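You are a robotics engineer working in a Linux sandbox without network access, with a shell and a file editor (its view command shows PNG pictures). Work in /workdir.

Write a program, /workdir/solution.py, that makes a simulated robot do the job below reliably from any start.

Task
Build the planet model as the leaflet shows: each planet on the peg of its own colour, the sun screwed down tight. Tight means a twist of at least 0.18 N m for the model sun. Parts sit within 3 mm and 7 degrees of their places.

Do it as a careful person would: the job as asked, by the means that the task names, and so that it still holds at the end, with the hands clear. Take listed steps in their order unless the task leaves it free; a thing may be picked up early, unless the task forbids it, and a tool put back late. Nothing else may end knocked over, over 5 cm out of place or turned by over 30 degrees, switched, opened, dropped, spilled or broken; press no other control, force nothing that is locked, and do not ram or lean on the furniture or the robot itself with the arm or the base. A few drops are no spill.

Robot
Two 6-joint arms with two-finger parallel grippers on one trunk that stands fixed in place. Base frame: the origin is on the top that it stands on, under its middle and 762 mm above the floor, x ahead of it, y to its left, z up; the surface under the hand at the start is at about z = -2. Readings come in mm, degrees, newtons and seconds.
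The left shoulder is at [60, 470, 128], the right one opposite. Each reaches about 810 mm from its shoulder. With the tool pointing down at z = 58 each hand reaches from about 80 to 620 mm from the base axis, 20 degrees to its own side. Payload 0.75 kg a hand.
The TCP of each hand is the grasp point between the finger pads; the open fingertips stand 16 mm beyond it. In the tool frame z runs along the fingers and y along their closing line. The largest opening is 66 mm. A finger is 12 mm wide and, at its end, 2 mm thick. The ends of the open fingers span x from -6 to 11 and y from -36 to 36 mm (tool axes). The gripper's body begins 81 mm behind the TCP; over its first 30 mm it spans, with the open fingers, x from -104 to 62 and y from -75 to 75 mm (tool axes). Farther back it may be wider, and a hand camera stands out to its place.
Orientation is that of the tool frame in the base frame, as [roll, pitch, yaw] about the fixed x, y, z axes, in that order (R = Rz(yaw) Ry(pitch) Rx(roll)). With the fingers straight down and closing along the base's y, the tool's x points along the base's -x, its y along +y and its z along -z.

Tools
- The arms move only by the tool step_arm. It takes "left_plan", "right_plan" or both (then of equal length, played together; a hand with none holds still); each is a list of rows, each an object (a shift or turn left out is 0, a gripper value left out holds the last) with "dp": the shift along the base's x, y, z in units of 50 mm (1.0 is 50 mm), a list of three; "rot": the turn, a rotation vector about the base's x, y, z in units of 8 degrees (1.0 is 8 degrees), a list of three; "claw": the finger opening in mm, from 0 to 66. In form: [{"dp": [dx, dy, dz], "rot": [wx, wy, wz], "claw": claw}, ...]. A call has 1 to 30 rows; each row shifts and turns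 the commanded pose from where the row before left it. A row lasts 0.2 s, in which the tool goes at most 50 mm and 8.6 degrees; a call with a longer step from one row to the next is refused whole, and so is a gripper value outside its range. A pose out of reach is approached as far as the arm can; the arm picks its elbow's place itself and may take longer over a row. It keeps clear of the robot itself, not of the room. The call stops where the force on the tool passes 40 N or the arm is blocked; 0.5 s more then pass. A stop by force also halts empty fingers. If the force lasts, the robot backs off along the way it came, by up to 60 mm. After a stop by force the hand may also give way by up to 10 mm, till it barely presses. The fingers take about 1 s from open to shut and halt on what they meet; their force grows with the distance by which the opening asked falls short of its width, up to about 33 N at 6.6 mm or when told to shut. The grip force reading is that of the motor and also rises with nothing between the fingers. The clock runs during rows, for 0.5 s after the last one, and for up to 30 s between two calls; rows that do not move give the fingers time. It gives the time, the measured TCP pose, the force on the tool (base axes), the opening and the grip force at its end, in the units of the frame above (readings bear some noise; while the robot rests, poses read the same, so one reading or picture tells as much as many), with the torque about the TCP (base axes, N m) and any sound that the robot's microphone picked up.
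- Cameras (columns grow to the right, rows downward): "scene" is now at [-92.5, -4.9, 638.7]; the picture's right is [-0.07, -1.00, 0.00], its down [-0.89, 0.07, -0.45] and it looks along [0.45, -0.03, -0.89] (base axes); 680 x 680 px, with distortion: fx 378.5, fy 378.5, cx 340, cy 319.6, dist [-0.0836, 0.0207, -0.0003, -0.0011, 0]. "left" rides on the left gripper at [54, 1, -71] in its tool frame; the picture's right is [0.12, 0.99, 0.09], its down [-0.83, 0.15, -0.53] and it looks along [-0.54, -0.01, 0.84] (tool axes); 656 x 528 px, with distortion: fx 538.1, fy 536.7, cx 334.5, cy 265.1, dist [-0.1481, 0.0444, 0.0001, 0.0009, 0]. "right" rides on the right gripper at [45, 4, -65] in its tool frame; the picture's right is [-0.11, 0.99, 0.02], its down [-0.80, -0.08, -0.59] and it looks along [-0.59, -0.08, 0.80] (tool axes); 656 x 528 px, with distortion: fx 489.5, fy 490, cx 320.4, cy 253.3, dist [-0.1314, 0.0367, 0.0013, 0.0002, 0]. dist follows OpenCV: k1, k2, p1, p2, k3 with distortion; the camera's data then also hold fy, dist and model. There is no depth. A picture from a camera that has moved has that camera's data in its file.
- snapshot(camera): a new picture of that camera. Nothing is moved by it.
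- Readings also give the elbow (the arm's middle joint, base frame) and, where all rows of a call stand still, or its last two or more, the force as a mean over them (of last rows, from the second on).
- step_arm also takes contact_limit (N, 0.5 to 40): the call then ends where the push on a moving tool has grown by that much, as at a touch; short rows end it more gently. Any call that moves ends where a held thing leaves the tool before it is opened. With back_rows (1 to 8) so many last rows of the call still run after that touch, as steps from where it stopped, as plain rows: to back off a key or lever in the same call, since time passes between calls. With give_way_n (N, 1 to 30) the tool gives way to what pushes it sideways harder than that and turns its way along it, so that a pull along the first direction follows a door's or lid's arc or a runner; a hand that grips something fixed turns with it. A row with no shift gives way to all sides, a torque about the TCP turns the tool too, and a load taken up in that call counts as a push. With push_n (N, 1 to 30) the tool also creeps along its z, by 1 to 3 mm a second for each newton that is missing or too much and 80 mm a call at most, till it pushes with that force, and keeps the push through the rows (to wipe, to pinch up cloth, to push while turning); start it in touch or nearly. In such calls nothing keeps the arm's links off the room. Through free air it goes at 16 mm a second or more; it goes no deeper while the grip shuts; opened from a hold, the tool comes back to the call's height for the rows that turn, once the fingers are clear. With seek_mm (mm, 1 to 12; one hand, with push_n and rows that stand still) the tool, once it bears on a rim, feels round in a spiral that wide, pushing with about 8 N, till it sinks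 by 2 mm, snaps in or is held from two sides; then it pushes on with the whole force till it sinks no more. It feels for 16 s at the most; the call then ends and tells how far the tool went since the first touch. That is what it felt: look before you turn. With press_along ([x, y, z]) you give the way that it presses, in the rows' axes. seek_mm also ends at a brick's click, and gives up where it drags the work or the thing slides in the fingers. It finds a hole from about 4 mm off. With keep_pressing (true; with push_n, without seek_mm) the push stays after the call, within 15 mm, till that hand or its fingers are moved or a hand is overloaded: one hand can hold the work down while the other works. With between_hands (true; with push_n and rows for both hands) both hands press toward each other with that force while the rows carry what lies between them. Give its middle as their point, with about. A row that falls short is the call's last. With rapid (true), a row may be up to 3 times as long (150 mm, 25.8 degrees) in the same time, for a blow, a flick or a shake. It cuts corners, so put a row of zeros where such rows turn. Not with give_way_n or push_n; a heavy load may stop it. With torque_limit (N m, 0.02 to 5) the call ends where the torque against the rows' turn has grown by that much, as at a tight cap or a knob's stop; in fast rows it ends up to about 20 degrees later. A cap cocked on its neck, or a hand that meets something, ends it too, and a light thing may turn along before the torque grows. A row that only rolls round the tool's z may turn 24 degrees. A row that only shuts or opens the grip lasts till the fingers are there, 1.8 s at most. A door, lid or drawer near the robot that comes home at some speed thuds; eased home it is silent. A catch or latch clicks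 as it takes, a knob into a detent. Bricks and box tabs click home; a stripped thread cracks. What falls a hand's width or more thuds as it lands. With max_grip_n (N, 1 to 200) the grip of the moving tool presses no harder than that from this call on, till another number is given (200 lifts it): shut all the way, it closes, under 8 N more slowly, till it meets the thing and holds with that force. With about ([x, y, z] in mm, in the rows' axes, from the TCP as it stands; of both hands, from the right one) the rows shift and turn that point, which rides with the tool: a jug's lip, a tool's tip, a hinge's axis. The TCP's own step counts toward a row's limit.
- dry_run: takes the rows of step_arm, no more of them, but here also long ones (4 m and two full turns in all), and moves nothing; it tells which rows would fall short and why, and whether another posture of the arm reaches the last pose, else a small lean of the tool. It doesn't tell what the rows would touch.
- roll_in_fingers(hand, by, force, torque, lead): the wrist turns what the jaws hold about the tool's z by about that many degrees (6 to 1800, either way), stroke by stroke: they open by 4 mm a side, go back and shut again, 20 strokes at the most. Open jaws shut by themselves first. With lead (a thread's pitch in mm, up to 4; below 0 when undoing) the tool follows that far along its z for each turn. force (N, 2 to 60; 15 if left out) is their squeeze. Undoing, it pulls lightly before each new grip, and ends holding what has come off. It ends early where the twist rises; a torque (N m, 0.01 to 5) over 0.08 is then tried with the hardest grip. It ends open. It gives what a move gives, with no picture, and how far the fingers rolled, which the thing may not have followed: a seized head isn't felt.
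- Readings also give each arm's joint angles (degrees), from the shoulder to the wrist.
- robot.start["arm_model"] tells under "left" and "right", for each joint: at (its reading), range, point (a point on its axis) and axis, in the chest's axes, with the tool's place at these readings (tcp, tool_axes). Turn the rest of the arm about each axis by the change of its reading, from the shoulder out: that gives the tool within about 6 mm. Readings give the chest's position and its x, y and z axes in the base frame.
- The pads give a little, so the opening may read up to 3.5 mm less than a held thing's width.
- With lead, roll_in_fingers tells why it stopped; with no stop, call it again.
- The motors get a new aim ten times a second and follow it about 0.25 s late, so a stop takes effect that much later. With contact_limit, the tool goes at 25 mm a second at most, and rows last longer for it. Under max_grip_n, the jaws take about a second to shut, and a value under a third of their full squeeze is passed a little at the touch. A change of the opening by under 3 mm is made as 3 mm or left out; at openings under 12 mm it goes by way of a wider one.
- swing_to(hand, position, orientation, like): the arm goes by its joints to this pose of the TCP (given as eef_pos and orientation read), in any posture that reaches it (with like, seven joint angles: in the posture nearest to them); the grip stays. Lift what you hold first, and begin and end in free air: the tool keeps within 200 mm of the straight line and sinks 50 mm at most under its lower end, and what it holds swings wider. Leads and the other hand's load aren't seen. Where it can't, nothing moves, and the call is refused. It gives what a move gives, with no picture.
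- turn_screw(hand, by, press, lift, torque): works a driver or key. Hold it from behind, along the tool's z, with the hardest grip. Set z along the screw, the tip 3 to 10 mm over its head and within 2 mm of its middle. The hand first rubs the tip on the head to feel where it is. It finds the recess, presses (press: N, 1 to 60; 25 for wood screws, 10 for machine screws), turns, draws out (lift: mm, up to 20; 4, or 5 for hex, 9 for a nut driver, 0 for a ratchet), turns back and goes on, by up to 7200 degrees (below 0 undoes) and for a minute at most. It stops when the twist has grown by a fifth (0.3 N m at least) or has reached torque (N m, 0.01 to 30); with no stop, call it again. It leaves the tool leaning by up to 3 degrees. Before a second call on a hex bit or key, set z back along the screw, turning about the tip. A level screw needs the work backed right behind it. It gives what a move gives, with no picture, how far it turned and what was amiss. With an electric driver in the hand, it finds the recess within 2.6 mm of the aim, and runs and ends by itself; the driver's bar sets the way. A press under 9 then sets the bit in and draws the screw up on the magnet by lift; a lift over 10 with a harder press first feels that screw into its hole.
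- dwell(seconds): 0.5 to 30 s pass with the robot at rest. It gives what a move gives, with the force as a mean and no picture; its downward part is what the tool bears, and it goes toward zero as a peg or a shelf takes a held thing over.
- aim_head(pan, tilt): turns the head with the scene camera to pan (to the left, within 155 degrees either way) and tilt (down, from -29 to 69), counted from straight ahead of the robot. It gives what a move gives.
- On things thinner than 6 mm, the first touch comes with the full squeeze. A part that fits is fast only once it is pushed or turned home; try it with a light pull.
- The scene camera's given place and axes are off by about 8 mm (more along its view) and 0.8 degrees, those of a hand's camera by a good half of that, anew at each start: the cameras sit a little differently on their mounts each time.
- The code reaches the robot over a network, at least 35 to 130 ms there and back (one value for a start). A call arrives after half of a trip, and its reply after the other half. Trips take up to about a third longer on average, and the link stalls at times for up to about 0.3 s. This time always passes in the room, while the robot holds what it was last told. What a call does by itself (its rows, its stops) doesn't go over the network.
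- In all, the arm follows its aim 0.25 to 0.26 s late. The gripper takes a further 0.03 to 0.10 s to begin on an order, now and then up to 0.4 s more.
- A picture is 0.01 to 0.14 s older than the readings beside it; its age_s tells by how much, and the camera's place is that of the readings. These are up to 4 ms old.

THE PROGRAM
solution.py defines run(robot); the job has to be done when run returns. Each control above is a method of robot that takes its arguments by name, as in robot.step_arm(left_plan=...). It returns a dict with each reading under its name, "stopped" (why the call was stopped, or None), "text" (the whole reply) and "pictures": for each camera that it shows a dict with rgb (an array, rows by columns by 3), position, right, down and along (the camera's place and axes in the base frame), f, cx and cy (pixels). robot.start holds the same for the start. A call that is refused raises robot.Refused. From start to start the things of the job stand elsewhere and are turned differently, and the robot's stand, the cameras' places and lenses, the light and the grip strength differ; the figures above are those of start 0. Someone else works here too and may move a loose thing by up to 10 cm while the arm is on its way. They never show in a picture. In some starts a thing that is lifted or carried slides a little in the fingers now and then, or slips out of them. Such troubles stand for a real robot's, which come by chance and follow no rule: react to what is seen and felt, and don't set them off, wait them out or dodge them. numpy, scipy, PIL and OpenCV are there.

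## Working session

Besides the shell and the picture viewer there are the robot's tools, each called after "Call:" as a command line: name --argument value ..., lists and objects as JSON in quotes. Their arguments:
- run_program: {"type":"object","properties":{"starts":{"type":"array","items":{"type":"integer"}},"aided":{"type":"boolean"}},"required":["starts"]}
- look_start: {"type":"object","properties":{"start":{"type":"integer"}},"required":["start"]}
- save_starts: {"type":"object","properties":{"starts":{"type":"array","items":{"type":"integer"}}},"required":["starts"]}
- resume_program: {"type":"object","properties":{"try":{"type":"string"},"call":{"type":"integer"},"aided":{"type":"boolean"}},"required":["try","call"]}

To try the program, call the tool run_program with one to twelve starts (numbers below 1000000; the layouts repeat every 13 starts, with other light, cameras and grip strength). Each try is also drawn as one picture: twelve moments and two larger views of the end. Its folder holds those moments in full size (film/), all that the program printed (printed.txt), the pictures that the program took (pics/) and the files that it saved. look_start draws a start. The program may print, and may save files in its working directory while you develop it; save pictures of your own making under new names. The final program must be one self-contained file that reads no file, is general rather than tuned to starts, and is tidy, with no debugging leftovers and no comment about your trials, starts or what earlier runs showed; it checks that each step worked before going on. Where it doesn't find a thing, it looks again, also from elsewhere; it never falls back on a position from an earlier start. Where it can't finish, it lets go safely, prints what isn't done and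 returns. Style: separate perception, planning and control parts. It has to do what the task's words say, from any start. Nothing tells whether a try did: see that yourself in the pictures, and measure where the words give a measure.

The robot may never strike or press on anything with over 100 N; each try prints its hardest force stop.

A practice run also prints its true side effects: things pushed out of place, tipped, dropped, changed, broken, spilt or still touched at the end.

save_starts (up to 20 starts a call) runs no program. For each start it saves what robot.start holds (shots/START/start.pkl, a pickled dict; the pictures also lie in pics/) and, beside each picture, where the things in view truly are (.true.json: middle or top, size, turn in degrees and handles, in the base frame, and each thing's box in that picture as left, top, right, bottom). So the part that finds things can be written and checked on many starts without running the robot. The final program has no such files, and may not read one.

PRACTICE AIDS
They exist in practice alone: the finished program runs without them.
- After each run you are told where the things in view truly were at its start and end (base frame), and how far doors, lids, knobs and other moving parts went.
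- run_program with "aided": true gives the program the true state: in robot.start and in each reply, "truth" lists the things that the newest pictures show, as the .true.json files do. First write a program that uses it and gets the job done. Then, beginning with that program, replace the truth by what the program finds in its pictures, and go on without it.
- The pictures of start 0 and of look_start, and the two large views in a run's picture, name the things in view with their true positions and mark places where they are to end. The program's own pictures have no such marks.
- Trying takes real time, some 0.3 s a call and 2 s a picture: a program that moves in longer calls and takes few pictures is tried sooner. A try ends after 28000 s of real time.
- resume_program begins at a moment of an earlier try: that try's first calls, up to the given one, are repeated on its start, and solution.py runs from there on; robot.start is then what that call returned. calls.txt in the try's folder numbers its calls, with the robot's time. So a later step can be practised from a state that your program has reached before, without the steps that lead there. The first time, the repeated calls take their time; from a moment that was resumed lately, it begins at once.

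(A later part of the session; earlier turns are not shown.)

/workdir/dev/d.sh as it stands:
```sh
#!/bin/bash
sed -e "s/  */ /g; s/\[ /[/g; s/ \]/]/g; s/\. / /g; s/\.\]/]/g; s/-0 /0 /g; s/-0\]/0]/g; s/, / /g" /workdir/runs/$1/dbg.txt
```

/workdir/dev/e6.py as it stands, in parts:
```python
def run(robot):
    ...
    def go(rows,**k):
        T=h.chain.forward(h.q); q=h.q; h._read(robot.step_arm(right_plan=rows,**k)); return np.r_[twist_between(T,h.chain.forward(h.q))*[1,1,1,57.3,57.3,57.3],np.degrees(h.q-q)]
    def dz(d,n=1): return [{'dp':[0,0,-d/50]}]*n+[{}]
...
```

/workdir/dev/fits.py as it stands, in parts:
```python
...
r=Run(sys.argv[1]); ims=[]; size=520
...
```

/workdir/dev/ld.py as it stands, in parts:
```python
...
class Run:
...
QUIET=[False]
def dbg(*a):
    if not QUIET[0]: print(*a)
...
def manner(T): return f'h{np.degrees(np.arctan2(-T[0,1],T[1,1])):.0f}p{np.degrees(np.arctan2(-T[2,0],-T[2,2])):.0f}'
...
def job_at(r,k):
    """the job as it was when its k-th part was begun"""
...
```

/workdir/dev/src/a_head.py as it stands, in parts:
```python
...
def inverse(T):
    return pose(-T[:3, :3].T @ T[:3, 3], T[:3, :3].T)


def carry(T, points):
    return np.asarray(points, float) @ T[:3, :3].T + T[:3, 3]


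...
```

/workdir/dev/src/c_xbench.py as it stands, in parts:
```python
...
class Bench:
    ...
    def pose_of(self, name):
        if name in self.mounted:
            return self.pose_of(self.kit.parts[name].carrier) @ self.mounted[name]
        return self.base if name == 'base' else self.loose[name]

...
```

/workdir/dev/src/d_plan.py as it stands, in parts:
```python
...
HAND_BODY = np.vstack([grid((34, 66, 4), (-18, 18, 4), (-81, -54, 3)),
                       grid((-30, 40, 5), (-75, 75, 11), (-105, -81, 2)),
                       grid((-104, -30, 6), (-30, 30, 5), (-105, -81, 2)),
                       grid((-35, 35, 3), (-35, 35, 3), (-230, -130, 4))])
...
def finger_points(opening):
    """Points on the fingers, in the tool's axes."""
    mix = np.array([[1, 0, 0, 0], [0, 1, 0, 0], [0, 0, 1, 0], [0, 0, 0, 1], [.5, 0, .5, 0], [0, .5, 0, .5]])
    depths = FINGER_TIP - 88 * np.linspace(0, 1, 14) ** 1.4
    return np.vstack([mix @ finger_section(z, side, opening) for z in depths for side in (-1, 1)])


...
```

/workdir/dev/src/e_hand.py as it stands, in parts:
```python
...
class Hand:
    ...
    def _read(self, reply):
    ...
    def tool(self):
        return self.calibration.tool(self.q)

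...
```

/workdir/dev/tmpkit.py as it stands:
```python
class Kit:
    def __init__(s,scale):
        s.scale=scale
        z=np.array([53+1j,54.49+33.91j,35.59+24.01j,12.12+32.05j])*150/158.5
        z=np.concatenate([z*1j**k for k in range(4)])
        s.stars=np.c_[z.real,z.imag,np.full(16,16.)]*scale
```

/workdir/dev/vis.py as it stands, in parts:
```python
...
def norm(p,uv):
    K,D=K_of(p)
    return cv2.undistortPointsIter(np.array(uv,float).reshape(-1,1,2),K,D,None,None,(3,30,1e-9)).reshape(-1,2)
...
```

Call:
run_program --starts '[1,2,3,4]' --aided true

```text
start 1: the program ran to its end; ended at 1433 s after 720 calls; force stops 0; side effects: none; picture: runs/019_start1/film.png
truly, at the start (base frame, mm): star base middle [294.0, -115.0, 37.0], turned -69.0 degrees; white orbit arm middle [262.0, 175.0, 21.0], turned 88.0 degrees; orange orbit arm middle [315.0, 172.0, 21.0], turned 86.0 degrees; pink orbit arm middle [375.0, 194.0, 21.0], turned 88.0 degrees; purple orbit arm middle [427.0, 177.0, 21.0], turned -119.0 degrees; planet mercury middle [304.0, -469.0, 16.0], turned 134.0 degrees; planet venus middle [208.0, -336.0, 18.0], turned 96.0 degrees; planet earth middle [366.0, -417.0, 18.0], turned 69.0 degrees; planet mars middle [219.0, -480.0, 17.0], turned 72.0 degrees; planet jupiter middle [295.0, -393.0, 26.0], turned -122.0 degrees; planet saturn middle [227.0, -393.0, 22.0], turned 45.0 degrees; planet uranus middle [367.0, -311.0, 21.0], turned 152.0 degrees; planet neptune middle [285.0, -351.0, 20.0], turned -175.0 degrees; planet ring middle [427.0, 83.0, 15.0], turned 82.0 degrees; model sun middle [361.0, -477.0, 36.0], turned 119.0 degrees; wooden star middle [398.0, 526.0, 0.0], turned 142.0 degrees
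truly, at the end (base frame, mm): star base middle [234.0, -55.0, 37.0], turned -130.0 degrees; white orbit arm middle [230.0, -59.0, 29.0], turned -132.0 degrees; orange orbit arm middle [228.0, -50.0, 41.0], turned 137.0 degrees; pink orbit arm middle [234.0, -61.0, 52.0], turned -86.0 degrees; purple orbit arm middle [238.0, -55.0, 64.0], turned 3.0 degrees; planet mercury middle [195.0, -57.0, 79.0], turned 172.0 degrees; planet venus middle [282.0, -53.0, 81.0], turned -110.0 degrees; planet earth middle [229.0, -1.0, 70.0], turned 118.0 degrees; planet mars middle [239.0, -121.0, 68.0], turned -13.0 degrees; planet jupiter middle [288.0, -105.0, 65.0], turned -119.0 degrees; planet saturn middle [168.0, 4.0, 62.0], turned -11.0 degrees; planet uranus middle [295.0, 12.0, 49.0], turned 142.0 degrees; planet neptune middle [166.0, -130.0, 48.0], turned -126.0 degrees; planet ring middle [168.0, 4.0, 67.0], turned 40.0 degrees; model sun middle [234.0, -55.0, 99.0], turned -4.0 degrees; parts tray middle [302.0, -410.0, 3.0], turned -88.0 degrees
truly, parts that move: bead heat press switch slides from 0 (shut) to 14 (open) mm: 0 at the start, 0 to 0 on the way, 0 at the end; motif dial turns from 0 (shut) to 70 (open) degrees: 70 at the start, 70 to 70 on the way, 70 at the end
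Trying again: stopped in row 5 (left hand): the held thing left the tool; the commanded pose is now the measured one.
Trying again: the mercury is not as it was.
Trying again: the mercury has swung between the fingers.
Trying again: the mercury is not as it was.
Trying again: the mercury is not seen on its seat.
The planet model is built.

start 2: the program ran to its end; ended at 981 s after 588 calls; force stops 0; side effects: none; picture: runs/019_start2/film.png
truly, at the start (base frame, mm): star base middle [292.0, -87.0, 33.0], turned -71.0 degrees; white orbit arm middle [232.0, 183.0, 18.0], turned 84.0 degrees; orange orbit arm middle [293.0, 179.0, 18.0], turned 101.0 degrees; pink orbit arm middle [333.0, 193.0, 18.0], turned 105.0 degrees; purple orbit arm middle [396.0, 193.0, 18.0], turned 124.0 degrees; planet mercury middle [250.0, -290.0, 12.0], turned -122.0 degrees; planet venus middle [366.0, -375.0, 14.0], turned -177.0 degrees; planet earth middle [328.0, -267.0, 14.0], turned 7.0 degrees; planet mars middle [326.0, -421.0, 13.0], turned 93.0 degrees; planet jupiter middle [299.0, -366.0, 22.0], turned 32.0 degrees; planet saturn middle [226.0, -353.0, 18.0], turned 123.0 degrees; planet uranus middle [398.0, -258.0, 17.0], turned -37.0 degrees; planet neptune middle [259.0, -440.0, 16.0], turned -91.0 degrees; planet ring middle [370.0, 93.0, 12.0], turned -73.0 degrees; model sun middle [382.0, -444.0, 32.0], turned 88.0 degrees; parts tray middle [313.0, -356.0, -1.0], turned -90.0 degrees
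truly, at the end (base frame, mm): star base middle [225.0, -42.0, 33.0], turned -136.0 degrees; white orbit arm middle [221.0, -45.0, 25.0], turned -139.0 degrees; orange orbit arm middle [220.0, -36.0, 36.0], turned 133.0 degrees; pink orbit arm middle [224.0, -48.0, 48.0], turned -92.0 degrees; purple orbit arm middle [229.0, -42.0, 59.0], turned -2.0 degrees; planet mercury middle [186.0, -41.0, 74.0], turned -124.0 degrees; planet venus middle [273.0, -43.0, 76.0], turned -118.0 degrees; planet earth middle [226.0, 12.0, 65.0], turned -10.0 degrees; planet mars middle [223.0, -107.0, 64.0], turned 136.0 degrees; planet jupiter middle [274.0, -95.0, 61.0], turned 60.0 degrees; planet saturn middle [165.0, 23.0, 57.0], turned -110.0 degrees; planet uranus middle [292.0, 18.0, 45.0], turned 156.0 degrees; planet neptune middle [150.0, -108.0, 44.0], turned -20.0 degrees; planet ring middle [165.0, 24.0, 63.0], turned -60.0 degrees; model sun middle [225.0, -42.0, 94.0], turned 44.0 degrees; blunt pencil middle [323.0, 402.0, -3.0], turned 89.0 degrees
truly, parts that move: bead heat press switch slides from 0 (shut) to 14 (open) mm: 0 at the start, 0 to 0 on the way, 0 at the end
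Trying again: the saturn cannot be made out between the fingers.
The planet model is built.

start 3: the program ran to its end; ended at 1335 s after 752 calls; force stops 0; side effects: none; picture: runs/019_start3/film.png
truly, at the start (base frame, mm): star base middle [355.0, -3.0, 39.0], turned -80.0 degrees; white orbit arm middle [210.0, 218.0, 23.0], turned 89.0 degrees; orange orbit arm middle [261.0, 219.0, 23.0], turned -77.0 degrees; pink orbit arm middle [311.0, 263.0, 23.0], turned 101.0 degrees; purple orbit arm middle [384.0, 239.0, 23.0], turned -96.0 degrees; planet mercury middle [283.0, -261.0, 18.0], turned -111.0 degrees; planet venus middle [284.0, -419.0, 20.0], turned -66.0 degrees; planet earth middle [381.0, -389.0, 20.0], turned 149.0 degrees; planet mars middle [445.0, -308.0, 19.0], turned 92.0 degrees; planet jupiter middle [355.0, -341.0, 28.0], turned -167.0 degrees; planet saturn middle [303.0, -319.0, 24.0], turned -179.0 degrees; planet uranus middle [435.0, -270.0, 23.0], turned -7.0 degrees; planet neptune middle [386.0, -255.0, 22.0], turned -52.0 degrees; planet ring middle [376.0, 146.0, 17.0], turned 85.0 degrees; model sun middle [474.0, -380.0, 38.0], turned 64.0 degrees; crank sharpener crank middle [494.0, 418.0, 89.0], turned to 0.0 degrees (shut 0.0, open 360.0)
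truly, at the end (base frame, mm): star base middle [225.0, -14.0, 39.0], turned -130.0 degrees; white orbit arm middle [222.0, -18.0, 31.0], turned -130.0 degrees; orange orbit arm middle [219.0, -9.0, 42.0], turned 138.0 degrees; pink orbit arm middle [225.0, -20.0, 54.0], turned -87.0 degrees; purple orbit arm middle [229.0, -13.0, 65.0], turned 3.0 degrees; planet mercury middle [186.0, -16.0, 80.0], turned -138.0 degrees; planet venus middle [273.0, -11.0, 82.0], turned -62.0 degrees; planet earth middle [222.0, 40.0, 71.0], turned 169.0 degrees; planet mars middle [228.0, -79.0, 70.0], turned 111.0 degrees; planet jupiter middle [279.0, -63.0, 67.0], turned -132.0 degrees; planet saturn middle [159.0, 45.0, 64.0], turned -130.0 degrees; planet uranus middle [283.0, 56.0, 51.0], turned 14.0 degrees; planet neptune middle [161.0, -91.0, 50.0], turned -15.0 degrees; planet ring middle [159.0, 45.0, 69.0], turned 43.0 degrees; model sun middle [225.0, -14.0, 100.0], turned 135.0 degrees; blunt pencil middle [243.0, 457.0, 3.0], turned 99.0 degrees
truly, parts that move: crank sharpener crank turns from 0 (shut) to 360 (open) degrees: 0 at the start, 0 to 0 on the way, 0 at the end; motif dial turns from 0 (shut) to 70 (open) degrees: 0 at the start, 0 to 0 on the way, 0 at the end; bead heat press switch slides from 0 (shut) to 14 (open) mm: 0 at the start, 0 to 0 on the way, 0 at the end
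Trying again: the sun is not as it was.
Trying again: the mercury has swung between the fingers.
Trying again: the mercury is not as it was.
Trying again: the right hand has met something.
Trying again: the right hand has met something.
Trying again: the right hand has met something.
Trying again: the right hand has met something.
The planet model is built.

start 4: the program ran to its end; ended at 1098 s after 627 calls; force stops 0; side effects: none; picture: runs/019_start4/film.png
truly, at the start (base frame, mm): star base middle [312.0, -92.0, 39.0], turned -102.0 degrees; white orbit arm middle [266.0, 149.0, 22.0], turned 93.0 degrees; orange orbit arm middle [312.0, 162.0, 22.0], turned -86.0 degrees; pink orbit arm middle [360.0, 158.0, 22.0], turned 97.0 degrees; purple orbit arm middle [407.0, 171.0, 22.0], turned 119.0 degrees; planet mercury middle [267.0, -335.0, 18.0], turned 19.0 degrees; planet venus middle [398.0, -398.0, 20.0], turned 90.0 degrees; planet earth middle [257.0, -475.0, 20.0], turned 16.0 degrees; planet mars middle [339.0, -478.0, 19.0], turned -93.0 degrees; planet jupiter middle [339.0, -384.0, 28.0], turned 3.0 degrees; planet saturn middle [272.0, -398.0, 24.0], turned 24.0 degrees; planet uranus middle [405.0, -353.0, 23.0], turned 161.0 degrees; planet neptune middle [351.0, -320.0, 22.0], turned -123.0 degrees; planet ring middle [410.0, 70.0, 16.0], turned 79.0 degrees; model sun middle [408.0, -460.0, 38.0], turned 24.0 degrees; crank sharpener middle [540.0, 407.0, 56.0], turned -84.0 degrees
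truly, at the end (base frame, mm): star base middle [217.0, -68.0, 39.0], turned -133.0 degrees; white orbit arm middle [213.0, -71.0, 31.0], turned -134.0 degrees; orange orbit arm middle [211.0, -62.0, 43.0], turned 136.0 degrees; pink orbit arm middle [217.0, -74.0, 54.0], turned -88.0 degrees; purple orbit arm middle [222.0, -68.0, 66.0], turned 2.0 degrees; planet mercury middle [178.0, -69.0, 81.0], turned 21.0 degrees; planet venus middle [266.0, -67.0, 83.0], turned 154.0 degrees; planet earth middle [215.0, -13.0, 72.0], turned 4.0 degrees; planet mars middle [219.0, -134.0, 71.0], turned -30.0 degrees; planet jupiter middle [270.0, -119.0, 68.0], turned 51.0 degrees; planet saturn middle [152.0, -5.0, 64.0], turned 45.0 degrees; planet uranus middle [281.0, -1.0, 51.0], turned 177.0 degrees; planet neptune middle [146.0, -142.0, 51.0], turned -91.0 degrees; planet ring middle [152.0, -6.0, 70.0], turned 96.0 degrees; model sun middle [217.0, -68.0, 102.0], turned 21.0 degrees; blunt pencil middle [303.0, 412.0, 2.0], turned 92.0 degrees
truly, parts that move: bead heat press switch slides from 0 (shut) to 14 (open) mm: 0 at the start, 0 to 0 on the way, 0 at the end
Trying again: the sun is not as it was.
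Trying again: the model is not where it was.
Trying again: the model is not where it was.
The planet model is built.
```

```bash
cd /workdir; ls runs/019_start1; for s in 1 2 3 4; do echo "--- $s"; dev/d.sh 019_start$s | grep -E "=====|lowered|TROUBLE|END" | awk '/=====/{printf "\n%s %s:", $1,$3; next} /lowered/{printf " L"; next} {printf " {%s}", $0}' | cut -c1-420; echo; done
```

```text
calls.txt
dbg.txt
film
film.png
log.pkl
pics
printed.txt
solution.py
states.pkl
--- 1

[72] white: L
[107] orange: {[120] TROUBLE stopped in row 5 (left hand): the held thing left the tool; the commanded pose is now the measured one} L
[183] pink: L L
[226] purple: L
[257] sun: L
[353] mercury: {[357] TROUBLE the mercury is not as it was} L {[391] TROUBLE the mercury has swung between the fingers} {[409] TROUBLE the mercury is not as it was} L {[448] TROUBLE the mercury is not seen on its seat}
[454] venus: L
[482] earth: L
[515] mars: L
[542] jupiter: L L
[575] saturn: L
[604] uranus: L L
[645] neptune: L L
[682] ring: L {[720] END 1432.8 real 2067 cpu 327}

--- 2

[62] white: L
[100] orange: L
[133] pink: L
[164] purple: L
[196] sun: L
[287] mercury: L
[317] venus: L
[344] earth: L
[370] mars: L L
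[409] jupiter: L
[436] saturn: {[446] TROUBLE the saturn cannot be made out between the fingers} L
[469] uranus: L
[498] neptune: L L L L
[550] ring: L {[588] END 981.1 real 1518 cpu 115}

--- 3

[60] white: L L
[108] orange: L
[141] pink: L
[175] purple: L
[206] sun: {[209] TROUBLE the sun is not as it was} L
[313] mercury: L {[336] TROUBLE the mercury has swung between the fingers} {[352] TROUBLE the mercury is not as it was} L
[393] venus: L
[425] earth: {[441] TROUBLE the right hand has met something} {[454] TROUBLE the right hand has met something} {[467] TROUBLE the right hand has met something} L L L L L {[547] TROUBLE the right hand has met something} L
[573] mars: L
[603] jupiter: L
[633] saturn: L
[659] uranus: L
[687] neptune: L
[712] ring: L {[752] END 1334.9 real 2109 cpu 178}

--- 4

[62] white: L
[99] orange: L
[136] pink: L
[170] purple: L
[201] sun: {[206] TROUBLE the sun is not as it was} {[228] TROUBLE the model is not where it was} {[237] TROUBLE the model is not where it was} L
[344] mercury: L
[370] venus: L
[400] earth: L
[430] mars: L
[455] jupiter: L
[486] saturn: L
[513] uranus: L
[544] neptune: L L L
[586] ring: L {[627] END 1097.6 real 1634 cpu 142}
```

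View /workdir/runs/019_start1/film.png

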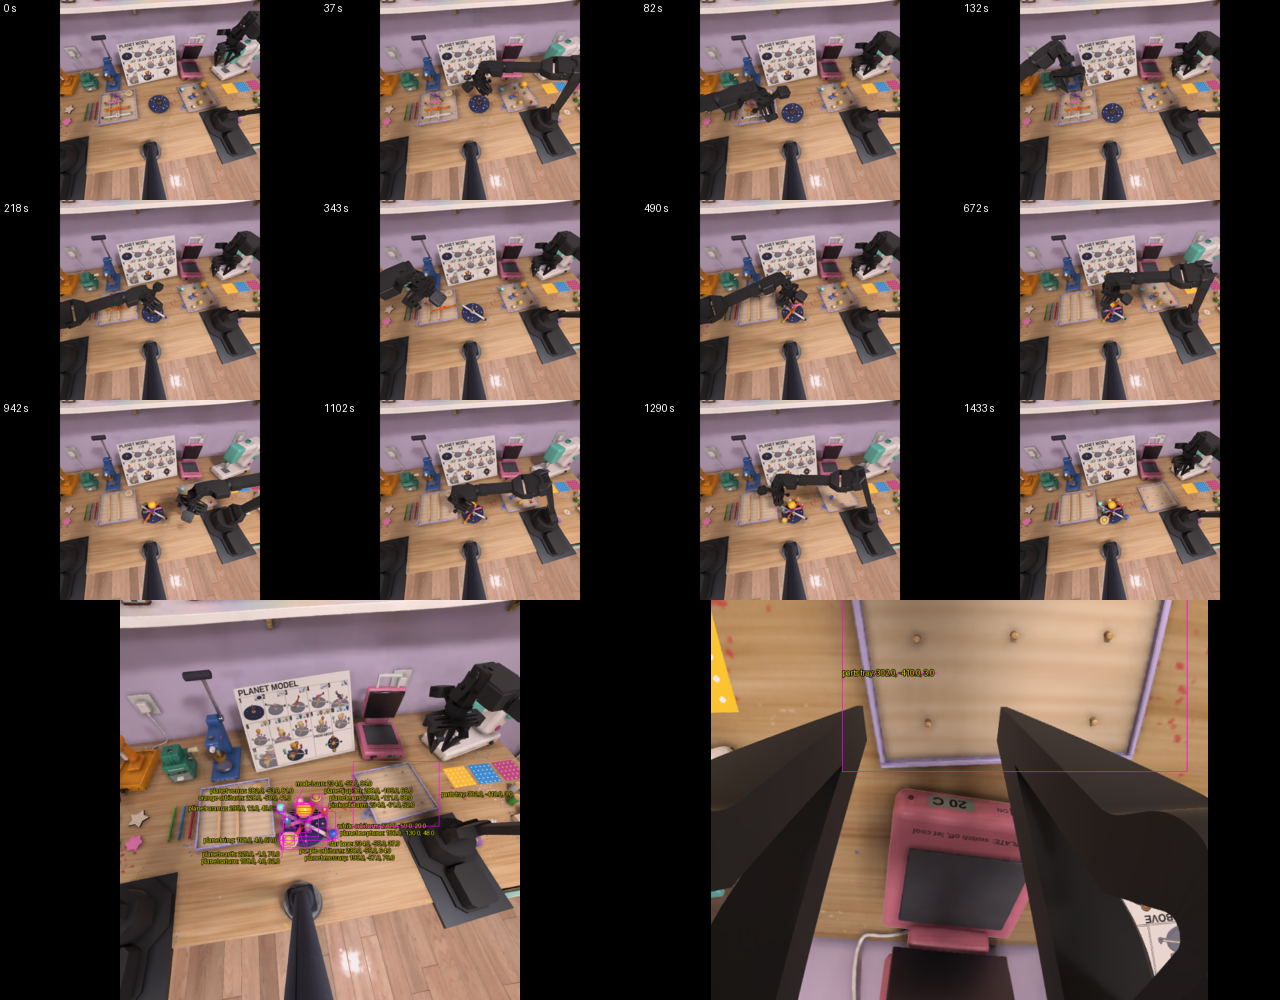

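```bash
cd /workdir; cat > dev/r.sh <<'EOF'
#!/bin/bash
# r.sh RUN a b [grep-v pattern]
/workdir/dev/d.sh $1 | awk -v a=$2 -v b=$3 '{n=substr($1,2,length($1)-2)+0} n>=a && n<=b' | grep -v -E "${4:-XXXX}" | cut -c1-200
EOF
chmod +x dev/r.sh; dev/r.sh 019_start3 425 470 | head -70; cat dev/fits.py
```

```text
[425] fit model [0 -0.1 -0.1 -0.1 0 0] 0.78 374
[425] model [230.9 -9.9 0.3] yaw -136.4 tilt [-0.1 0] None
[425] fit on seat venus [0.1 0.4 0.1 0 0 0] 0.78 72
[425] RESULT venus [0.1 0.4 0.1] yaw 0.0 tilt [0 0] <venus [276 -13 82] y-66 t0> <base [228 -12 39] y-134 t0>
[425] ===== earth t 775.5 real 1169 cpu 104
[425] plan right 2.6 0.0 h-30p6 h-46p6
[427] fit loose earth [1.3 -0.7 -1 0 -0.1 0] 0.85 127
[427] stem 0.83 24 colour 0.98
[429] fit loose earth [-0.2 0 0.7 -0.1 -0.1 0] 0.73 131
[429] stem 0.97 29 colour 0.95
[431] bring [-0.3 0.76 0.16]
[432] bring [0.13 0.55 0.93]
[433] gripped 17.8 22.09
[435] fit held earth [-1 -1.5 3.1 5.3 -3.2 -1.8] 0.89 81 2
[435] deliver 2.6 0.0 h-135p5
[438] fit held earth [0.1 0.1 0.6 0.2 0.1 0.1] 0.88 83 1
[438] fit model [-0.3 -0.5 -0.1 -0.3 -0.2 -0.2] 0.73 798
[438] model [230.6 -10.4 0.7] yaw -136.5 tilt [-0.2 0.3] None
[438] fit carrier [0 -0.1 -0.2 -0.2 0.3 0.1] 0.79 136
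[440] fit held earth [0 0 0 0 -0.1 0] 0.84 83 1
[440] fit model [0.4 -0.1 -0.2 0 0 -0.3] 0.76 737
[440] model [231.1 -10.5 0.5] yaw -136.8 tilt [-0.2 0.3] None
[440] fit carrier [0 -0.2 -0.2 -0.2 0.3 0.1] 0.81 125
[441] bring [-2.39 -2.46 -0.65]
[441] TROUBLE the right hand has met something
[447] fit model [-0.4 0.2 0.6 -0.1 -0.2 1] 0.67 1321
[447] model [230.6 -10.3 1.4] yaw -135.8 tilt [-0.2 0.1] None
[447] found model [230.6 -10.3 1.4] yaw -135.8 tilt [-0.2 0.1] <base [228 -12 39] y-134 t0>
[447] deliver 2.9 0.0 h-135p6
[451] fit held earth [0 0 0.1 -0.1 0.1 -0.1] 0.87 79 1
[451] fit model [0.1 -0.1 -0.3 -0.2 -0.3 -0.1] 0.74 798
[451] model [230.7 -10.3 0.5] yaw -135.9 tilt [-0.3 0.2] None
[451] fit carrier [0.1 -0.1 -0.2 -0.2 0.3 0.1] 0.82 143
[453] fit held earth [0 0 0 0.1 0 0] 0.86 80 1
[453] fit model [0.2 -0.3 0 -0.1 0 -0.3] 0.74 737
[453] model [230.9 -10.6 0.4] yaw -136.2 tilt [-0.3 0.3] None
[453] fit carrier [0 -0.1 -0.2 -0.2 0.3 0.1] 0.8 133
[454] bring [-1.37 -2.86 -3.91]
[454] TROUBLE the right hand has met something
[460] fit model [-0.6 0.7 0.1 -0.1 -0.2 1] 0.68 1332
[460] model [230.3 -9.9 0.9] yaw -135.1 tilt [-0.2 0] None
[460] found model [230.3 -9.9 0.9] yaw -135.1 tilt [-0.2 0] <base [228 -12 39] y-134 t0>
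[460] deliver 2.9 0.0 h-135p5
[464] fit held earth [0 -0.1 0 0 0.1 0] 0.9 79 1
[464] fit model [0.2 -0.4 -0.2 -0.3 -0.2 -0.2] 0.74 763
[464] model [230.5 -10.4 0.6] yaw -135.3 tilt [-0.2 0.3] None
[464] fit carrier [0 -0.1 -0.1 -0.3 0.2 0.1] 0.79 140
[466] fit held earth [0 0 0 0 -0.1 0] 0.86 79 1
[466] fit model [0.3 -0.2 0 -0.1 0 -0.2] 0.75 733
[466] model [230.8 -10.5 0.6] yaw -135.5 tilt [-0.2 0.4] None
[466] fit carrier [-0.1 -0.2 -0.2 -0.2 0.3 0.1] 0.79 138
[467] bring [-1.24 -2.8 -2.23]
[467] TROUBLE the right hand has met something
exec(open('/workdir/dev/ld.py').read())
import sys
r=Run(sys.argv[1]); ims=[]; size=520
for a in sys.argv[2:]:
    i=int(a.rstrip('cr')); v=r.view(i); pts=[f[2] for f in r.notes['fits'] if f[0]==i and not a.endswith('r')]
    c=np.array([328,264.]); h=328
    if 'c' in a and pts: P=pts[0]; c=(P.min(0)+P.max(0))/2; h=(P.max(0)-P.min(0)).max()/2+60
    k=size/(2*h); M=np.array([[k,0,size/2-k*c[0]],[0,k,size*0.41-k*c[1]]]); im=cv2.warpAffine(v.rgb,M,(size,int(size*0.82)))
    for P,col in zip(pts,[(0,255,0),(0,255,255),(255,0,0)]*30):
        for p in P@M[:,:2].T+M[:,2]: cv2.circle(im,tuple(np.round(p*16).astype(int)),7,col,-1,cv2.LINE_AA,4)
    im=np.ascontiguousarray(im[::-1,::-1]) if v.tool is not None else im
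    cv2.putText(im,a,(3,14),0,0.45,(255,255,0),1,cv2.LINE_AA); ims.append(im)
sheet(ims,min(3,len(ims)))
```

```bash
cd /workdir; cat dev/ld.py; python dev/fits.py 019_start3 438r 440r 453r; dev/r.sh 019_start3 470 573 "fit|model|   lower| lower " | head -60
```

```text
import pickle,os,glob
_src=sorted(glob.glob('/workdir/dev/src/*.py'))
for _f in _src: exec(compile(open(_f).read(),_f,'exec'))
if 'Kit' not in globals(): exec(open('/workdir/dev/tmpkit.py').read())
np.set_printoptions(precision=2,suppress=True,linewidth=220)
class Run:
    def __init__(s,name):
        s.dir=f'/workdir/runs/{name}'; d=pickle.load(open(s.dir+'/log.pkl','rb')); s.log=d['log']; s.notes=d['notes']; s.start=d['start']
    def pic(s,i):
        p=dict(list(s.log[i-1]['reply']['pictures'].values())[0]); p['rgb']=cv2.imdecode(np.frombuffer(p['rgb'],np.uint8),1); return p
    def view(s,i):
        v=View(s.pic(i),*s.log[i-1].get('view',())); v.index=i; return v
    def snaps(s,cam=None): return [i+1 for i,l in enumerate(s.log) if l['call']=='snapshot' and cam in (None,l['args']['camera'])]
    def truth(s,i=None):
        T={t['name']:t for t in s.start.get('truth',[])}
        for l in s.log[:i]: T.update({t['name']:t for t in l['reply'].get('truth',[])})
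        return T
def draw(v,bodies=(),crop=None,size=440,label=''):
    pts=[visible_outline(v,sh,T,[s for b in bodies if b[0] is not sh for s in placed(*b)])[1] for sh,T in bodies]
    if crop is None: c=np.array([328,264.]); h=328
    elif crop=='auto':
        P=pts[0] if len(pts[0]) else np.array([[0,0],[656,528.]]); c=(P.min(0)+P.max(0))/2; h=(P.max(0)-P.min(0)).max()/2+15
    else: c=v.project(crop[0])[0]; h=crop[1]*v.matrix[0,0]/np.linalg.norm(crop[0]-v.eye)
    k=size/(2*h); M=np.array([[k,0,size/2-k*c[0]],[0,k,size/2-k*c[1]]])
    im=cv2.warpAffine(v.rgb,M,(size,size),flags=cv2.INTER_CUBIC if k>1 else cv2.INTER_LINEAR)
    for P,col in zip(pts,[(0,255,0),(255,0,0)]+[(0,255,255)]*30):
        for p in P@M[:,:2].T+M[:,2]: cv2.circle(im,tuple(np.round(p*16).astype(int)),10,col,-1,cv2.LINE_AA,4)
    im=np.ascontiguousarray(im[::-1,::-1]) if v.tool is not None else im
    cv2.putText(im,f'{getattr(v,"index","")} {label}',(3,14),0,0.45,(255,255,0),1,cv2.LINE_AA)
    return im
def sheet(ims,cols=3,out='/tmp/a.png'):
    ims=list(ims)
    while len(ims)%cols: ims.append(np.zeros_like(ims[0]))
    cv2.imwrite(out,np.vstack([np.hstack(ims[i:i+cols]) for i in range(0,len(ims),cols)])[...,::-1])
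import time
QUIET=[False]
def dbg(*a):
    if not QUIET[0]: print(*a)
def note(what,view,shape,fit,start,*more): dbg('  fit',what,np.round(twist_between(start,fit.pose)*[1,1,1,57,57,57],1),round(fit.support,2),fit.count,*more)
def show(T): return f'{np.round(T[:3,3],1)} yaw {np.degrees(yaw_of(T)):.1f} tilt {np.round(np.degrees(T[:2,2]),1)}'
def manner(T): return f'h{np.degrees(np.arctan2(-T[0,1],T[1,1])):.0f}p{np.degrees(np.arctan2(-T[2,0],-T[2,2])):.0f}'
def truth(n): return ''
class _Fake:
    def __init__(s,start): s.start=start
def job_at(r,k):
    """the job as it was when its k-th part was begun"""
    S=r.notes['states'][k]; st=dict(r.start); st.setdefault('arm_model',S['model'])
    st['pictures']=dict(st['pictures'])
    for side in ('left','right'):
        if side not in st['pictures']: st['pictures'][side]=r.pic(r.snaps(side)[0])
    j=Job(_Fake(st))
    b=j.bench; b.kit=Kit(S['scale']); b.table=S['table']; b.base=S['base']; b.loose=dict(S['loose']); b.mounted=dict(S['mounted']); b.trays={k:Tray(*v) for k,v in S['trays'].items()}
    for h,(v,m,f,a) in zip(j.crew.hands,S['hands']): h.calibration=Calibration(h.chain,m,v); h.calibration.frame=f; h.aim=h.q=a
    j.call=S['call']
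    return j
[483] plan right 2.7 0.0 h60p6 h-46p5
[485] stem 0.95 22 colour 0.99
[487] stem 0.93 29 colour 0.99
[489] bring [0.25 0.22 0.9]
[490] bring [0.31 -0.02 -0.3]
[491] gripped 19.1 22.09
[493] deliver 2.3 0.0 h-46p6
[498] bring [2.01 0.05 1.68]
[499] bring [0.55 -0.83 -0.55]
[500] bring [0.53 -0.78 -0.5]
[501] bring [0.63 -0.69 -0.55]
[502] bring [0.95 -0.3 -0.84]
[502] hover [-0.27 -0.95 12.86] aim [0 0 0]
[503] lowered [-0.39 -0.93 13.06] of 12.01 True
[507] bring [-1.3 -0.14 -0.6]
[508] bring [-0.12 -0.49 0.45]
[509] bring [0.76 -0.2 1.15]
[510] bring [1.39 -0.25 1.29]
[511] bring [1.68 0.22 0.43]
[511] hover [0.24 -1.43 11.6] aim [0 0.25 0]
[514] lowered [-3.22 -0.22 8.9] of 12.01 True
[518] bring [-1.53 0.35 -0.58]
[519] bring [0.81 0.14 -1.37]
[520] bring [1.14 -0.34 -0.38]
[521] bring [1.14 -0.41 -0.39]
[522] bring [1.14 -0.41 -0.39]
[522] hover [-0.4 -0.89 12.41] aim [0 0.25 0]
[525] lowered [-1.98 -1.68 9.7] of 12.01 True
[529] bring [2.1 -1.15 2.43]
[530] bring [2.3 -1.19 0.17]
[531] bring [2.41 -1.34 0.14]
[532] bring [3.06 -0.49 0.07]
[533] bring [3.31 -0.7 -0.06]
[533] hover [-0.67 -3.06 12.1] aim [0 0.25 0]
[534] lowered [-2.4 -3.22 9.98] of 12.01 True
[538] bring [1.42 0.17 1.93]
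[539] bring [0.87 -0.16 -0.6]
[540] bring [0.87 -0.17 -0.69]
[541] bring [0.87 -0.16 -0.6]
[542] bring [0.87 -0.16 -0.6]
[542] hover [-0.17 -0.62 12.61] aim [0 0.25 0]
[543] lowered [-2.72 -3.01 11.01] of 12.01 True
[547] bring [-4.24 -2.14 -5.47]
[547] TROUBLE the right hand has met something
[552] deliver 1.0 0.0 h-59p3
[558] bring [0.54 -0.4 0.33]
[559] bring [0.45 -0.36 1.31]
[560] bring [0.6 -0.15 0.14]
[561] bring [0.6 -0.15 0.14]
[562] bring [0.6 -0.15 0.14]
[562] hover [-0.18 -0.59 11.87] aim [0 0 0]
[567] lowered [-0.22 -0.25 0.21] of 12.01 True
[568] checked [-0.24 -0.26 0.3] 0.67
[573] RESULT earth [0.2 -0.2 0.2] yaw 0.0 tilt [2.9 1.6] <earth [222 40 71] y168 t0> <base [224 -14 39] y-131 t0>
[573] ===== mars t 1060.5 real 1661 cpu 140
[573] plan right 1.5 0.0 h60p12 h62p12
```

View /tmp/a.png

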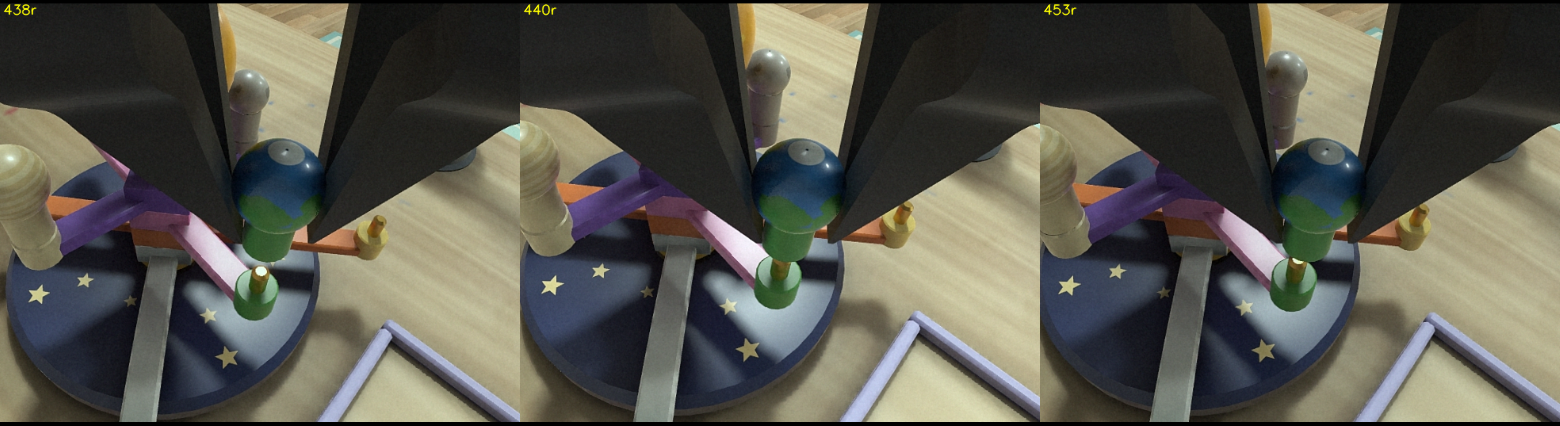

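```bash
cd /workdir; cat > /tmp/g.py <<'EOF'
exec(open('/workdir/dev/ld.py').read())
QUIET[0]=True
def rep(run,k,calls,side='right'):
    r=Run(run); j=job_at(r,k); h=getattr(j.crew,side); b=j.bench
    sun=b.pose_of('sun')[:3,3]; R=b.kit.parts['sun'].shape[0].radius
    for c in calls:
        rp=r.log[c-1]['reply']
        if side+'_force' not in rp: continue
        h._read(rp); loc=carry(inverse(h.tool),sun)
        P=finger_points(h.opening); d=np.linalg.norm(P-loc,axis=1)-R
        dB=np.linalg.norm(HAND_BODY-loc,axis=1)-R
        print(c,'sun in tool',loc,'open',h.opening,'gap %.1f'%d.min(),P[d.argmin()],'body %.1f'%dB.min(),HAND_BODY[dB.argmin()],'F',rp[side+'_force'],'Ftool',h.tool[:3,:3].T@rp[side+'_force'])
rep('019_start3',7,[439,441,452,454,465,467,496,498,499,502,503,507,509,511,514,529,533,543,545,547,558,562,567])
EOF
python /tmp/g.py
```

```text
439 sun in tool [-38.31  34.45 -17.85] open 17.6 gap 10.6 [ -8.64  22.44 -28.1 ] body 40.6 [-44.8  30.  -81. ] F [1.4, 1.9, 1.8] Ftool [ 2.16 -0.53 -1.97]
441 sun in tool [-39.96  34.13 -22.11] open 17.4 gap 11.0 [ -8.64  22.34 -28.1 ] body 36.2 [-44.8  30.  -81. ] F [3.9, 9.0, 8.4] Ftool [ 8.43 -4.44 -8.72]
452 sun in tool [-37.22  35.37 -17.31] open 17.4 gap 10.2 [ -8.64  22.34 -28.1 ] body 41.3 [-30.  30. -81.] F [3.7, 7.4, 9.8] Ftool [  7.01  -3.69 -10.08]
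454 sun in tool [-38.62  34.96 -20.2 ] open 17.4 gap 10.5 [ -8.64  22.34 -28.1 ] body 38.3 [-44.8  30.  -81. ] F [4.0, 12.1, 13.8] Ftool [ 10.46  -7.25 -13.81]
465 sun in tool [-36.49  36.42 -16.52] open 17.4 gap 10.3 [ -8.64  22.34 -28.1 ] body 42.1 [-30.  30. -81.] F [1.8, 5.2, 8.9] Ftool [ 4.11 -3.36 -9.02]
467 sun in tool [-39.21  35.15 -21.04] open 17.4 gap 10.9 [ -8.64  22.34 -28.1 ] body 37.4 [-44.8  30.  -81. ] F [4.4, 12.4, 13.1] Ftool [ 10.87  -7.   -13.32]
496 sun in tool [-36.11 -36.91 -10.81] open 19.1 gap 11.1 [ -7.42 -21.14 -20.49] body 47.8 [-30. -30. -81.] F [1.9, 5.7, 0.1] Ftool [ 2.74  5.33 -0.43]
498 sun in tool [-36.41 -36.7  -15.27] open 19.1 gap 10.3 [ -7.42 -21.14 -20.49] body 43.4 [-30. -30. -81.] F [0.7, 7.8, 0.5] Ftool [ 5.02  5.94 -1.06]
499 sun in tool [-36.02 -38.09 -15.85] open 18.9 gap 10.5 [ -8.64 -23.09 -28.1 ] body 42.8 [-30. -45. -81.] F [0.2, 4.2, 0.1] Ftool [ 2.85  3.07 -0.39]
502 sun in tool [-35.92 -37.53 -15.45] open 18.9 gap 10.3 [ -7.42 -21.04 -20.49] body 43.2 [-30. -45. -81.] F [2.2, 7.4, -0.3] Ftool [ 3.78  6.74 -0.11]
503 sun in tool [-35.87 -37.52 -15.45] open 18.9 gap 10.3 [ -7.42 -21.04 -20.49] body 43.2 [-30. -45. -81.] F [2.4, 7.9, 2.8] Ftool [ 3.69  7.23 -3.19]
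507 sun in tool [-34.57 -39.2  -12.94] open 18.9 gap 10.5 [ -7.42 -21.04 -20.49] body 45.5 [-30. -45. -81.] F [-1.4, -6.4, -0.2] Ftool [-3.61 -5.43  0.65]
509 sun in tool [-36.39 -37.99 -16.95] open 18.9 gap 10.4 [ -8.64 -23.09 -28.1 ] body 41.7 [-30. -45. -81.] F [0.5, 4.5, 0.4] Ftool [ 2.83  3.48 -0.75]
511 sun in tool [-36.67 -37.19 -16.03] open 18.9 gap 10.6 [ -8.64 -23.09 -28.1 ] body 42.7 [-30. -30. -81.] F [-1.2, -3.0, -1.5] Ftool [-1.15 -2.92  1.68]
514 sun in tool [-38.36 -40.01 -19.17] open 18.5 gap 12.4 [ -8.64 -22.89 -28.1 ] body 39.6 [-30. -45. -81.] F [-0.2, -0.5, 2.7] Ftool [-0.5  -0.51 -2.66]
529 sun in tool [-38.79 -35.53 -18.94] open 18.9 gap 10.9 [ -8.64 -23.09 -28.1 ] body 39.6 [-44.8 -30.  -81. ] F [-2.9, -3.3, 1.5] Ftool [-0.53 -4.32 -1.62]
533 sun in tool [-38.8  -34.79 -19.04] open 18.9 gap 10.6 [ -8.64 -23.09 -28.1 ] body 39.4 [-44.8 -30.  -81. ] F [-3.0, 3.8, 2.1] Ftool [ 4.61  0.57 -2.5 ]
543 sun in tool [-39.86 -34.92 -20.66] open 18.9 gap 11.2 [ -8.64 -23.09 -28.1 ] body 37.7 [-44.8 -30.  -81. ] F [-1.4, 10.2, 8.8] Ftool [ 7.63  6.55 -9.07]
545 sun in tool [-34.86 -36.51 -13.55] open 18.9 gap 9.3 [ -7.42 -21.04 -20.49] body 44.9 [-30. -30. -81.] F [-0.8, 4.4, 7.1] Ftool [ 3.32  2.85 -7.16]
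547 sun in tool [-35.04 -36.37 -14.47] open 18.9 gap 9.2 [ -7.42 -21.04 -20.49] body 44.0 [-30. -30. -81.] F [3.0, 12.4, 10.5] Ftool [  6.37  11.38 -10.15]
558 sun in tool [-44.94 -20.02 -17.56] open 18.9 gap 14.6 [ -7.42 -21.04 -20.49] body 40.6 [-44.8 -15.  -81. ] F [0.8, 0.7, 1.0] Ftool [ 0.12  1.1  -0.95]
562 sun in tool [-45.16 -20.01 -19.44] open 18.9 gap 14.7 [ -8.64 -23.09 -28.1 ] body 38.8 [-44.8 -15.  -81. ] F [-0.1, 0.1, 0.5] Ftool [ 0.1  -0.01 -0.51]
567 sun in tool [-45.46 -19.58 -31.5 ] open 18.7 gap 13.3 [ -9.91 -25.15 -36.09] body 26.7 [-44.8 -15.  -81. ] F [1.0, 3.4, 9.7] Ftool [ 1.73  3.14 -9.69]
```

```bash
cd /workdir; ls runs/019_start3/film | head -20; cat > /tmp/g.py <<'EOF'
import cv2,glob,numpy as np
fs=sorted(glob.glob('/workdir/runs/019_start3/film/*'))
ims=[]
for f in fs[:12]:
    im=cv2.imread(f); 
    im=(255*(im/255.)**0.5).astype(np.uint8)
    h,w=im.shape[:2]; ims.append(cv2.resize(im[int(h*.27):int(h*.67),int(w*.3):int(w*.75)],None,fx=1.3,fy=1.3))
cv2.imwrite('/tmp/a.png',np.vstack([np.hstack(ims[i:i+4]) for i in (4,8)]))
EOF
python /tmp/g.py
```

```text
00_0s.png
01_38s.png
02_89s.png
03_137s.png
04_195s.png
05_314s.png
06_451s.png
07_697s.png
08_818s.png
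09_957s.png
10_1176s.png
11_1335s.png
```

View /tmp/a.png

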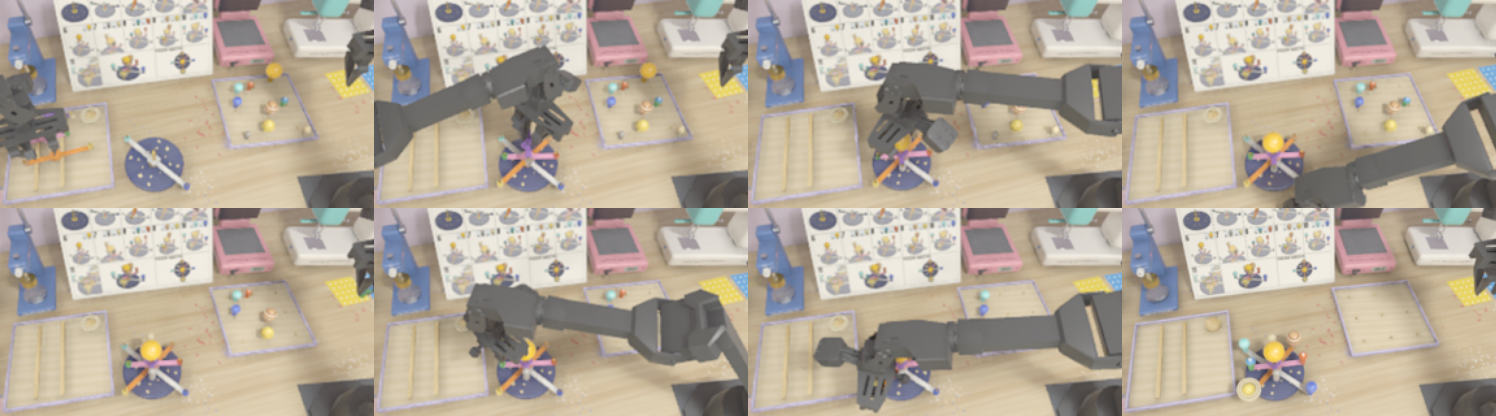

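```bash
cd /workdir; cat > /tmp/g.py <<'EOF'
exec(open('/workdir/dev/ld.py').read())
QUIET[0]=True
import re
def fp(opening,flare,cap):
    P=[]
    for z in np.linspace(16.5,-70,60):
        back=min(16.5-z,63.5)
        x=-min(1.5+flare*back,cap)
        for y in np.linspace(opening/2,opening/2+1.6+0.27*back,6): P+=[(x,y,z),(x,-y,z)]
    return np.array(P)
for run in ['019_start%d'%i for i in (1,2,3,4)]:
    r=Run(run); txt=open(r.dir+'/dbg.txt').read(); k=-1
    for l in txt.split('\n'):
        if '=====' in l: k+=1; name=l.split()[2]
        if ('lowered' in l or 'wiggled' in l) and name in ('mercury','venus','earth','mars'):
            c=int(l[1:l.index(']')]); j=job_at(r,k); b=j.bench; h=j.crew.right if 'right_plan' in r.log[c-1]['args'] else j.crew.left
            sun=b.pose_of('sun')[:3,3]; R=b.kit.parts['sun'].shape[0].radius
            rp=r.log[c-1]['reply']; h._read(rp); loc=carry(inverse(h.tool),sun)
            g=[np.linalg.norm(P-loc,axis=1).min()-R for P in (finger_points(h.opening),fp(h.opening,0.46,40),fp(h.opening,0.46,23))]
            print(run[-1],c,name,manner(h.tool),np.round(loc,0),'gaps',np.round(g,1),'Ft',np.round(h.tool[:3,:3].T@rp[h.side+'_force']),re.sub(' +',' ',l[l.index(']')+9:])[:24])
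EOF
python /tmp/g.py
```

```text
1 389 mercury h20p6 [-38. -13. -17.] gaps [ 7.7 -4.2 -4.2] Ft [-0. -0. -8.]  [ 0.38 0.39 -0.51] of 1
1 442 mercury h18p47 [-44.  -9.  19.] gaps [18.9 16.1 16.1] Ft [-2. -4. -9.]  [0.27 0. 0.08] of 12.11
1 476 venus h153p6 [-40.  27. -16.] gaps [10.3 -1.3 -1.3] Ft [-0. -1. -9.]  [ 0.36 -0.1 -0.02] of 1
1 505 earth h-40p7 [-40. -38. -22.] gaps [11.7 -0.2  0.1] Ft [ 0.  0. -8.]  [-0.68 -0.28 6.43] of 1
1 507 earth h-40p7 [-42. -37. -25.] gaps [12.6 -0.5  0.2] Ft [ -2.  -2. -10.]  [-0.9 -2.17 3.61] 5.92
1 509 earth h-41p7 [-43. -36. -27.] gaps [12.5 -1.5  0.1] Ft [ -0.   2. -16.]  [-1.04 -2.75 0.93] 5.75
1 536 mars h66p13 [-57.  37. -18.] gaps [28.2 14.9 15.5] Ft [ 1. -0. -9.]  [-0.7 0.73 1.12] of 12.
2 311 mercury h-2p6 [-36.   1. -19.] gaps [ 6.  -5.5 -5.5] Ft [ 1. -6. -6.]  [-0.06 1.05 0.19] of 12
2 338 venus h-2p7 [ 50.  -1. -25.] gaps [ 4.9 41.3 41.3] Ft [ 3. -6. -6.]  [0.07 0.26 0.64] of 12.
2 364 earth h-61p7 [-46. -28. -26.] gaps [14.8  0.1  1. ] Ft [-3. -2. -5.]  [-0.38 -0.05 0.37] of 1
2 391 mars h59p5 [-55.  35. -20.] gaps [25.6 11.8 12.6] Ft [ 7.  1. -8.]  [0.04 0.34 9.02] of 12.
2 403 mars h59p6 [-57.  35. -27.] gaps [25.7 10.1 12.9] Ft [  4.  -1. -10.]  [-0.44 -0.03 0.48] of 1
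3 334 mercury h-2p6 [-37.   1. -21.] gaps [ 6.6 -5.5 -5.5] Ft [ -0.   1. -11.]  [-0.25 0.27 -2.26] of 1
3 387 mercury h-30p46 [-40.  19.  16.] gaps [15.7 12.1 12.1] Ft [-5.  2. -9.]  [0.04 0.32 0.05] of 12.
3 419 venus h-1p5 [ 52.  -3. -25.] gaps [ 6.3 43.6 43.6] Ft [ 2. -9. -7.]  [ 1.45 1.59 -2.43] of 1
3 503 earth h-46p6 [-36. -38. -15.] gaps [10.3  0.6  0.6] Ft [ 4.  7. -3.]  [-0.39 -0.93 13.06] of 
3 514 earth h-46p6 [-38. -40. -19.] gaps [12.4  2.1  2.2] Ft [-0. -1. -3.]  [-3.22 -0.22 8.9 ] of 1
3 525 earth h-46p5 [-39. -37. -21.] gaps [11.3 -0.   0. ] Ft [ 2.  3. -8.]  [-1.98 -1.68 9.7 ] of 1
3 534 earth h-46p5 [-40. -36. -22.] gaps [11.4 -0.6 -0.5] Ft [  7.   4. -10.]  [-2.4 -3.22 9.98] of 12
3 543 earth h-46p4 [-40. -35. -21.] gaps [11.2 -0.6 -0.5] Ft [ 8.  7. -9.]  [-2.72 -3.01 11.01] of 
3 567 earth h-59p4 [-45. -20. -31.] gaps [13.3 -3.1 -0.5] Ft [  2.   3. -10.]  [-0.22 -0.25 0.21] of 1
3 597 mars h78p13 [-62.  17. -23.] gaps [31.1 15.8 17.1] Ft [  1.   1. -11.]  [-1.58 1.05 0.02] of 12
4 364 mercury h2p6 [-39.   0. -19.] gaps [ 8.7 -3.2 -3.2] Ft [ 1. -2. -7.]  [-0.16 0.13 -0.03] of 1
4 394 venus h155p7 [-45.  20. -19.] gaps [14.1  1.1  1.1] Ft [ -0.  -0. -11.]  [ 0.71 0.48 -0.06] of 1
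4 424 earth h-57p6 [-48. -27. -29.] gaps [15.2 -0.3  1.6] Ft [  0.   1. -10.]  [ 0.29 -0.04 0.07] of 1
4 450 mars h78p5 [-62.  20. -29.] gaps [29.5 12.6 15.9] Ft [  0.   0. -11.]  [-0.13 0.17 -0.27] of 1
```

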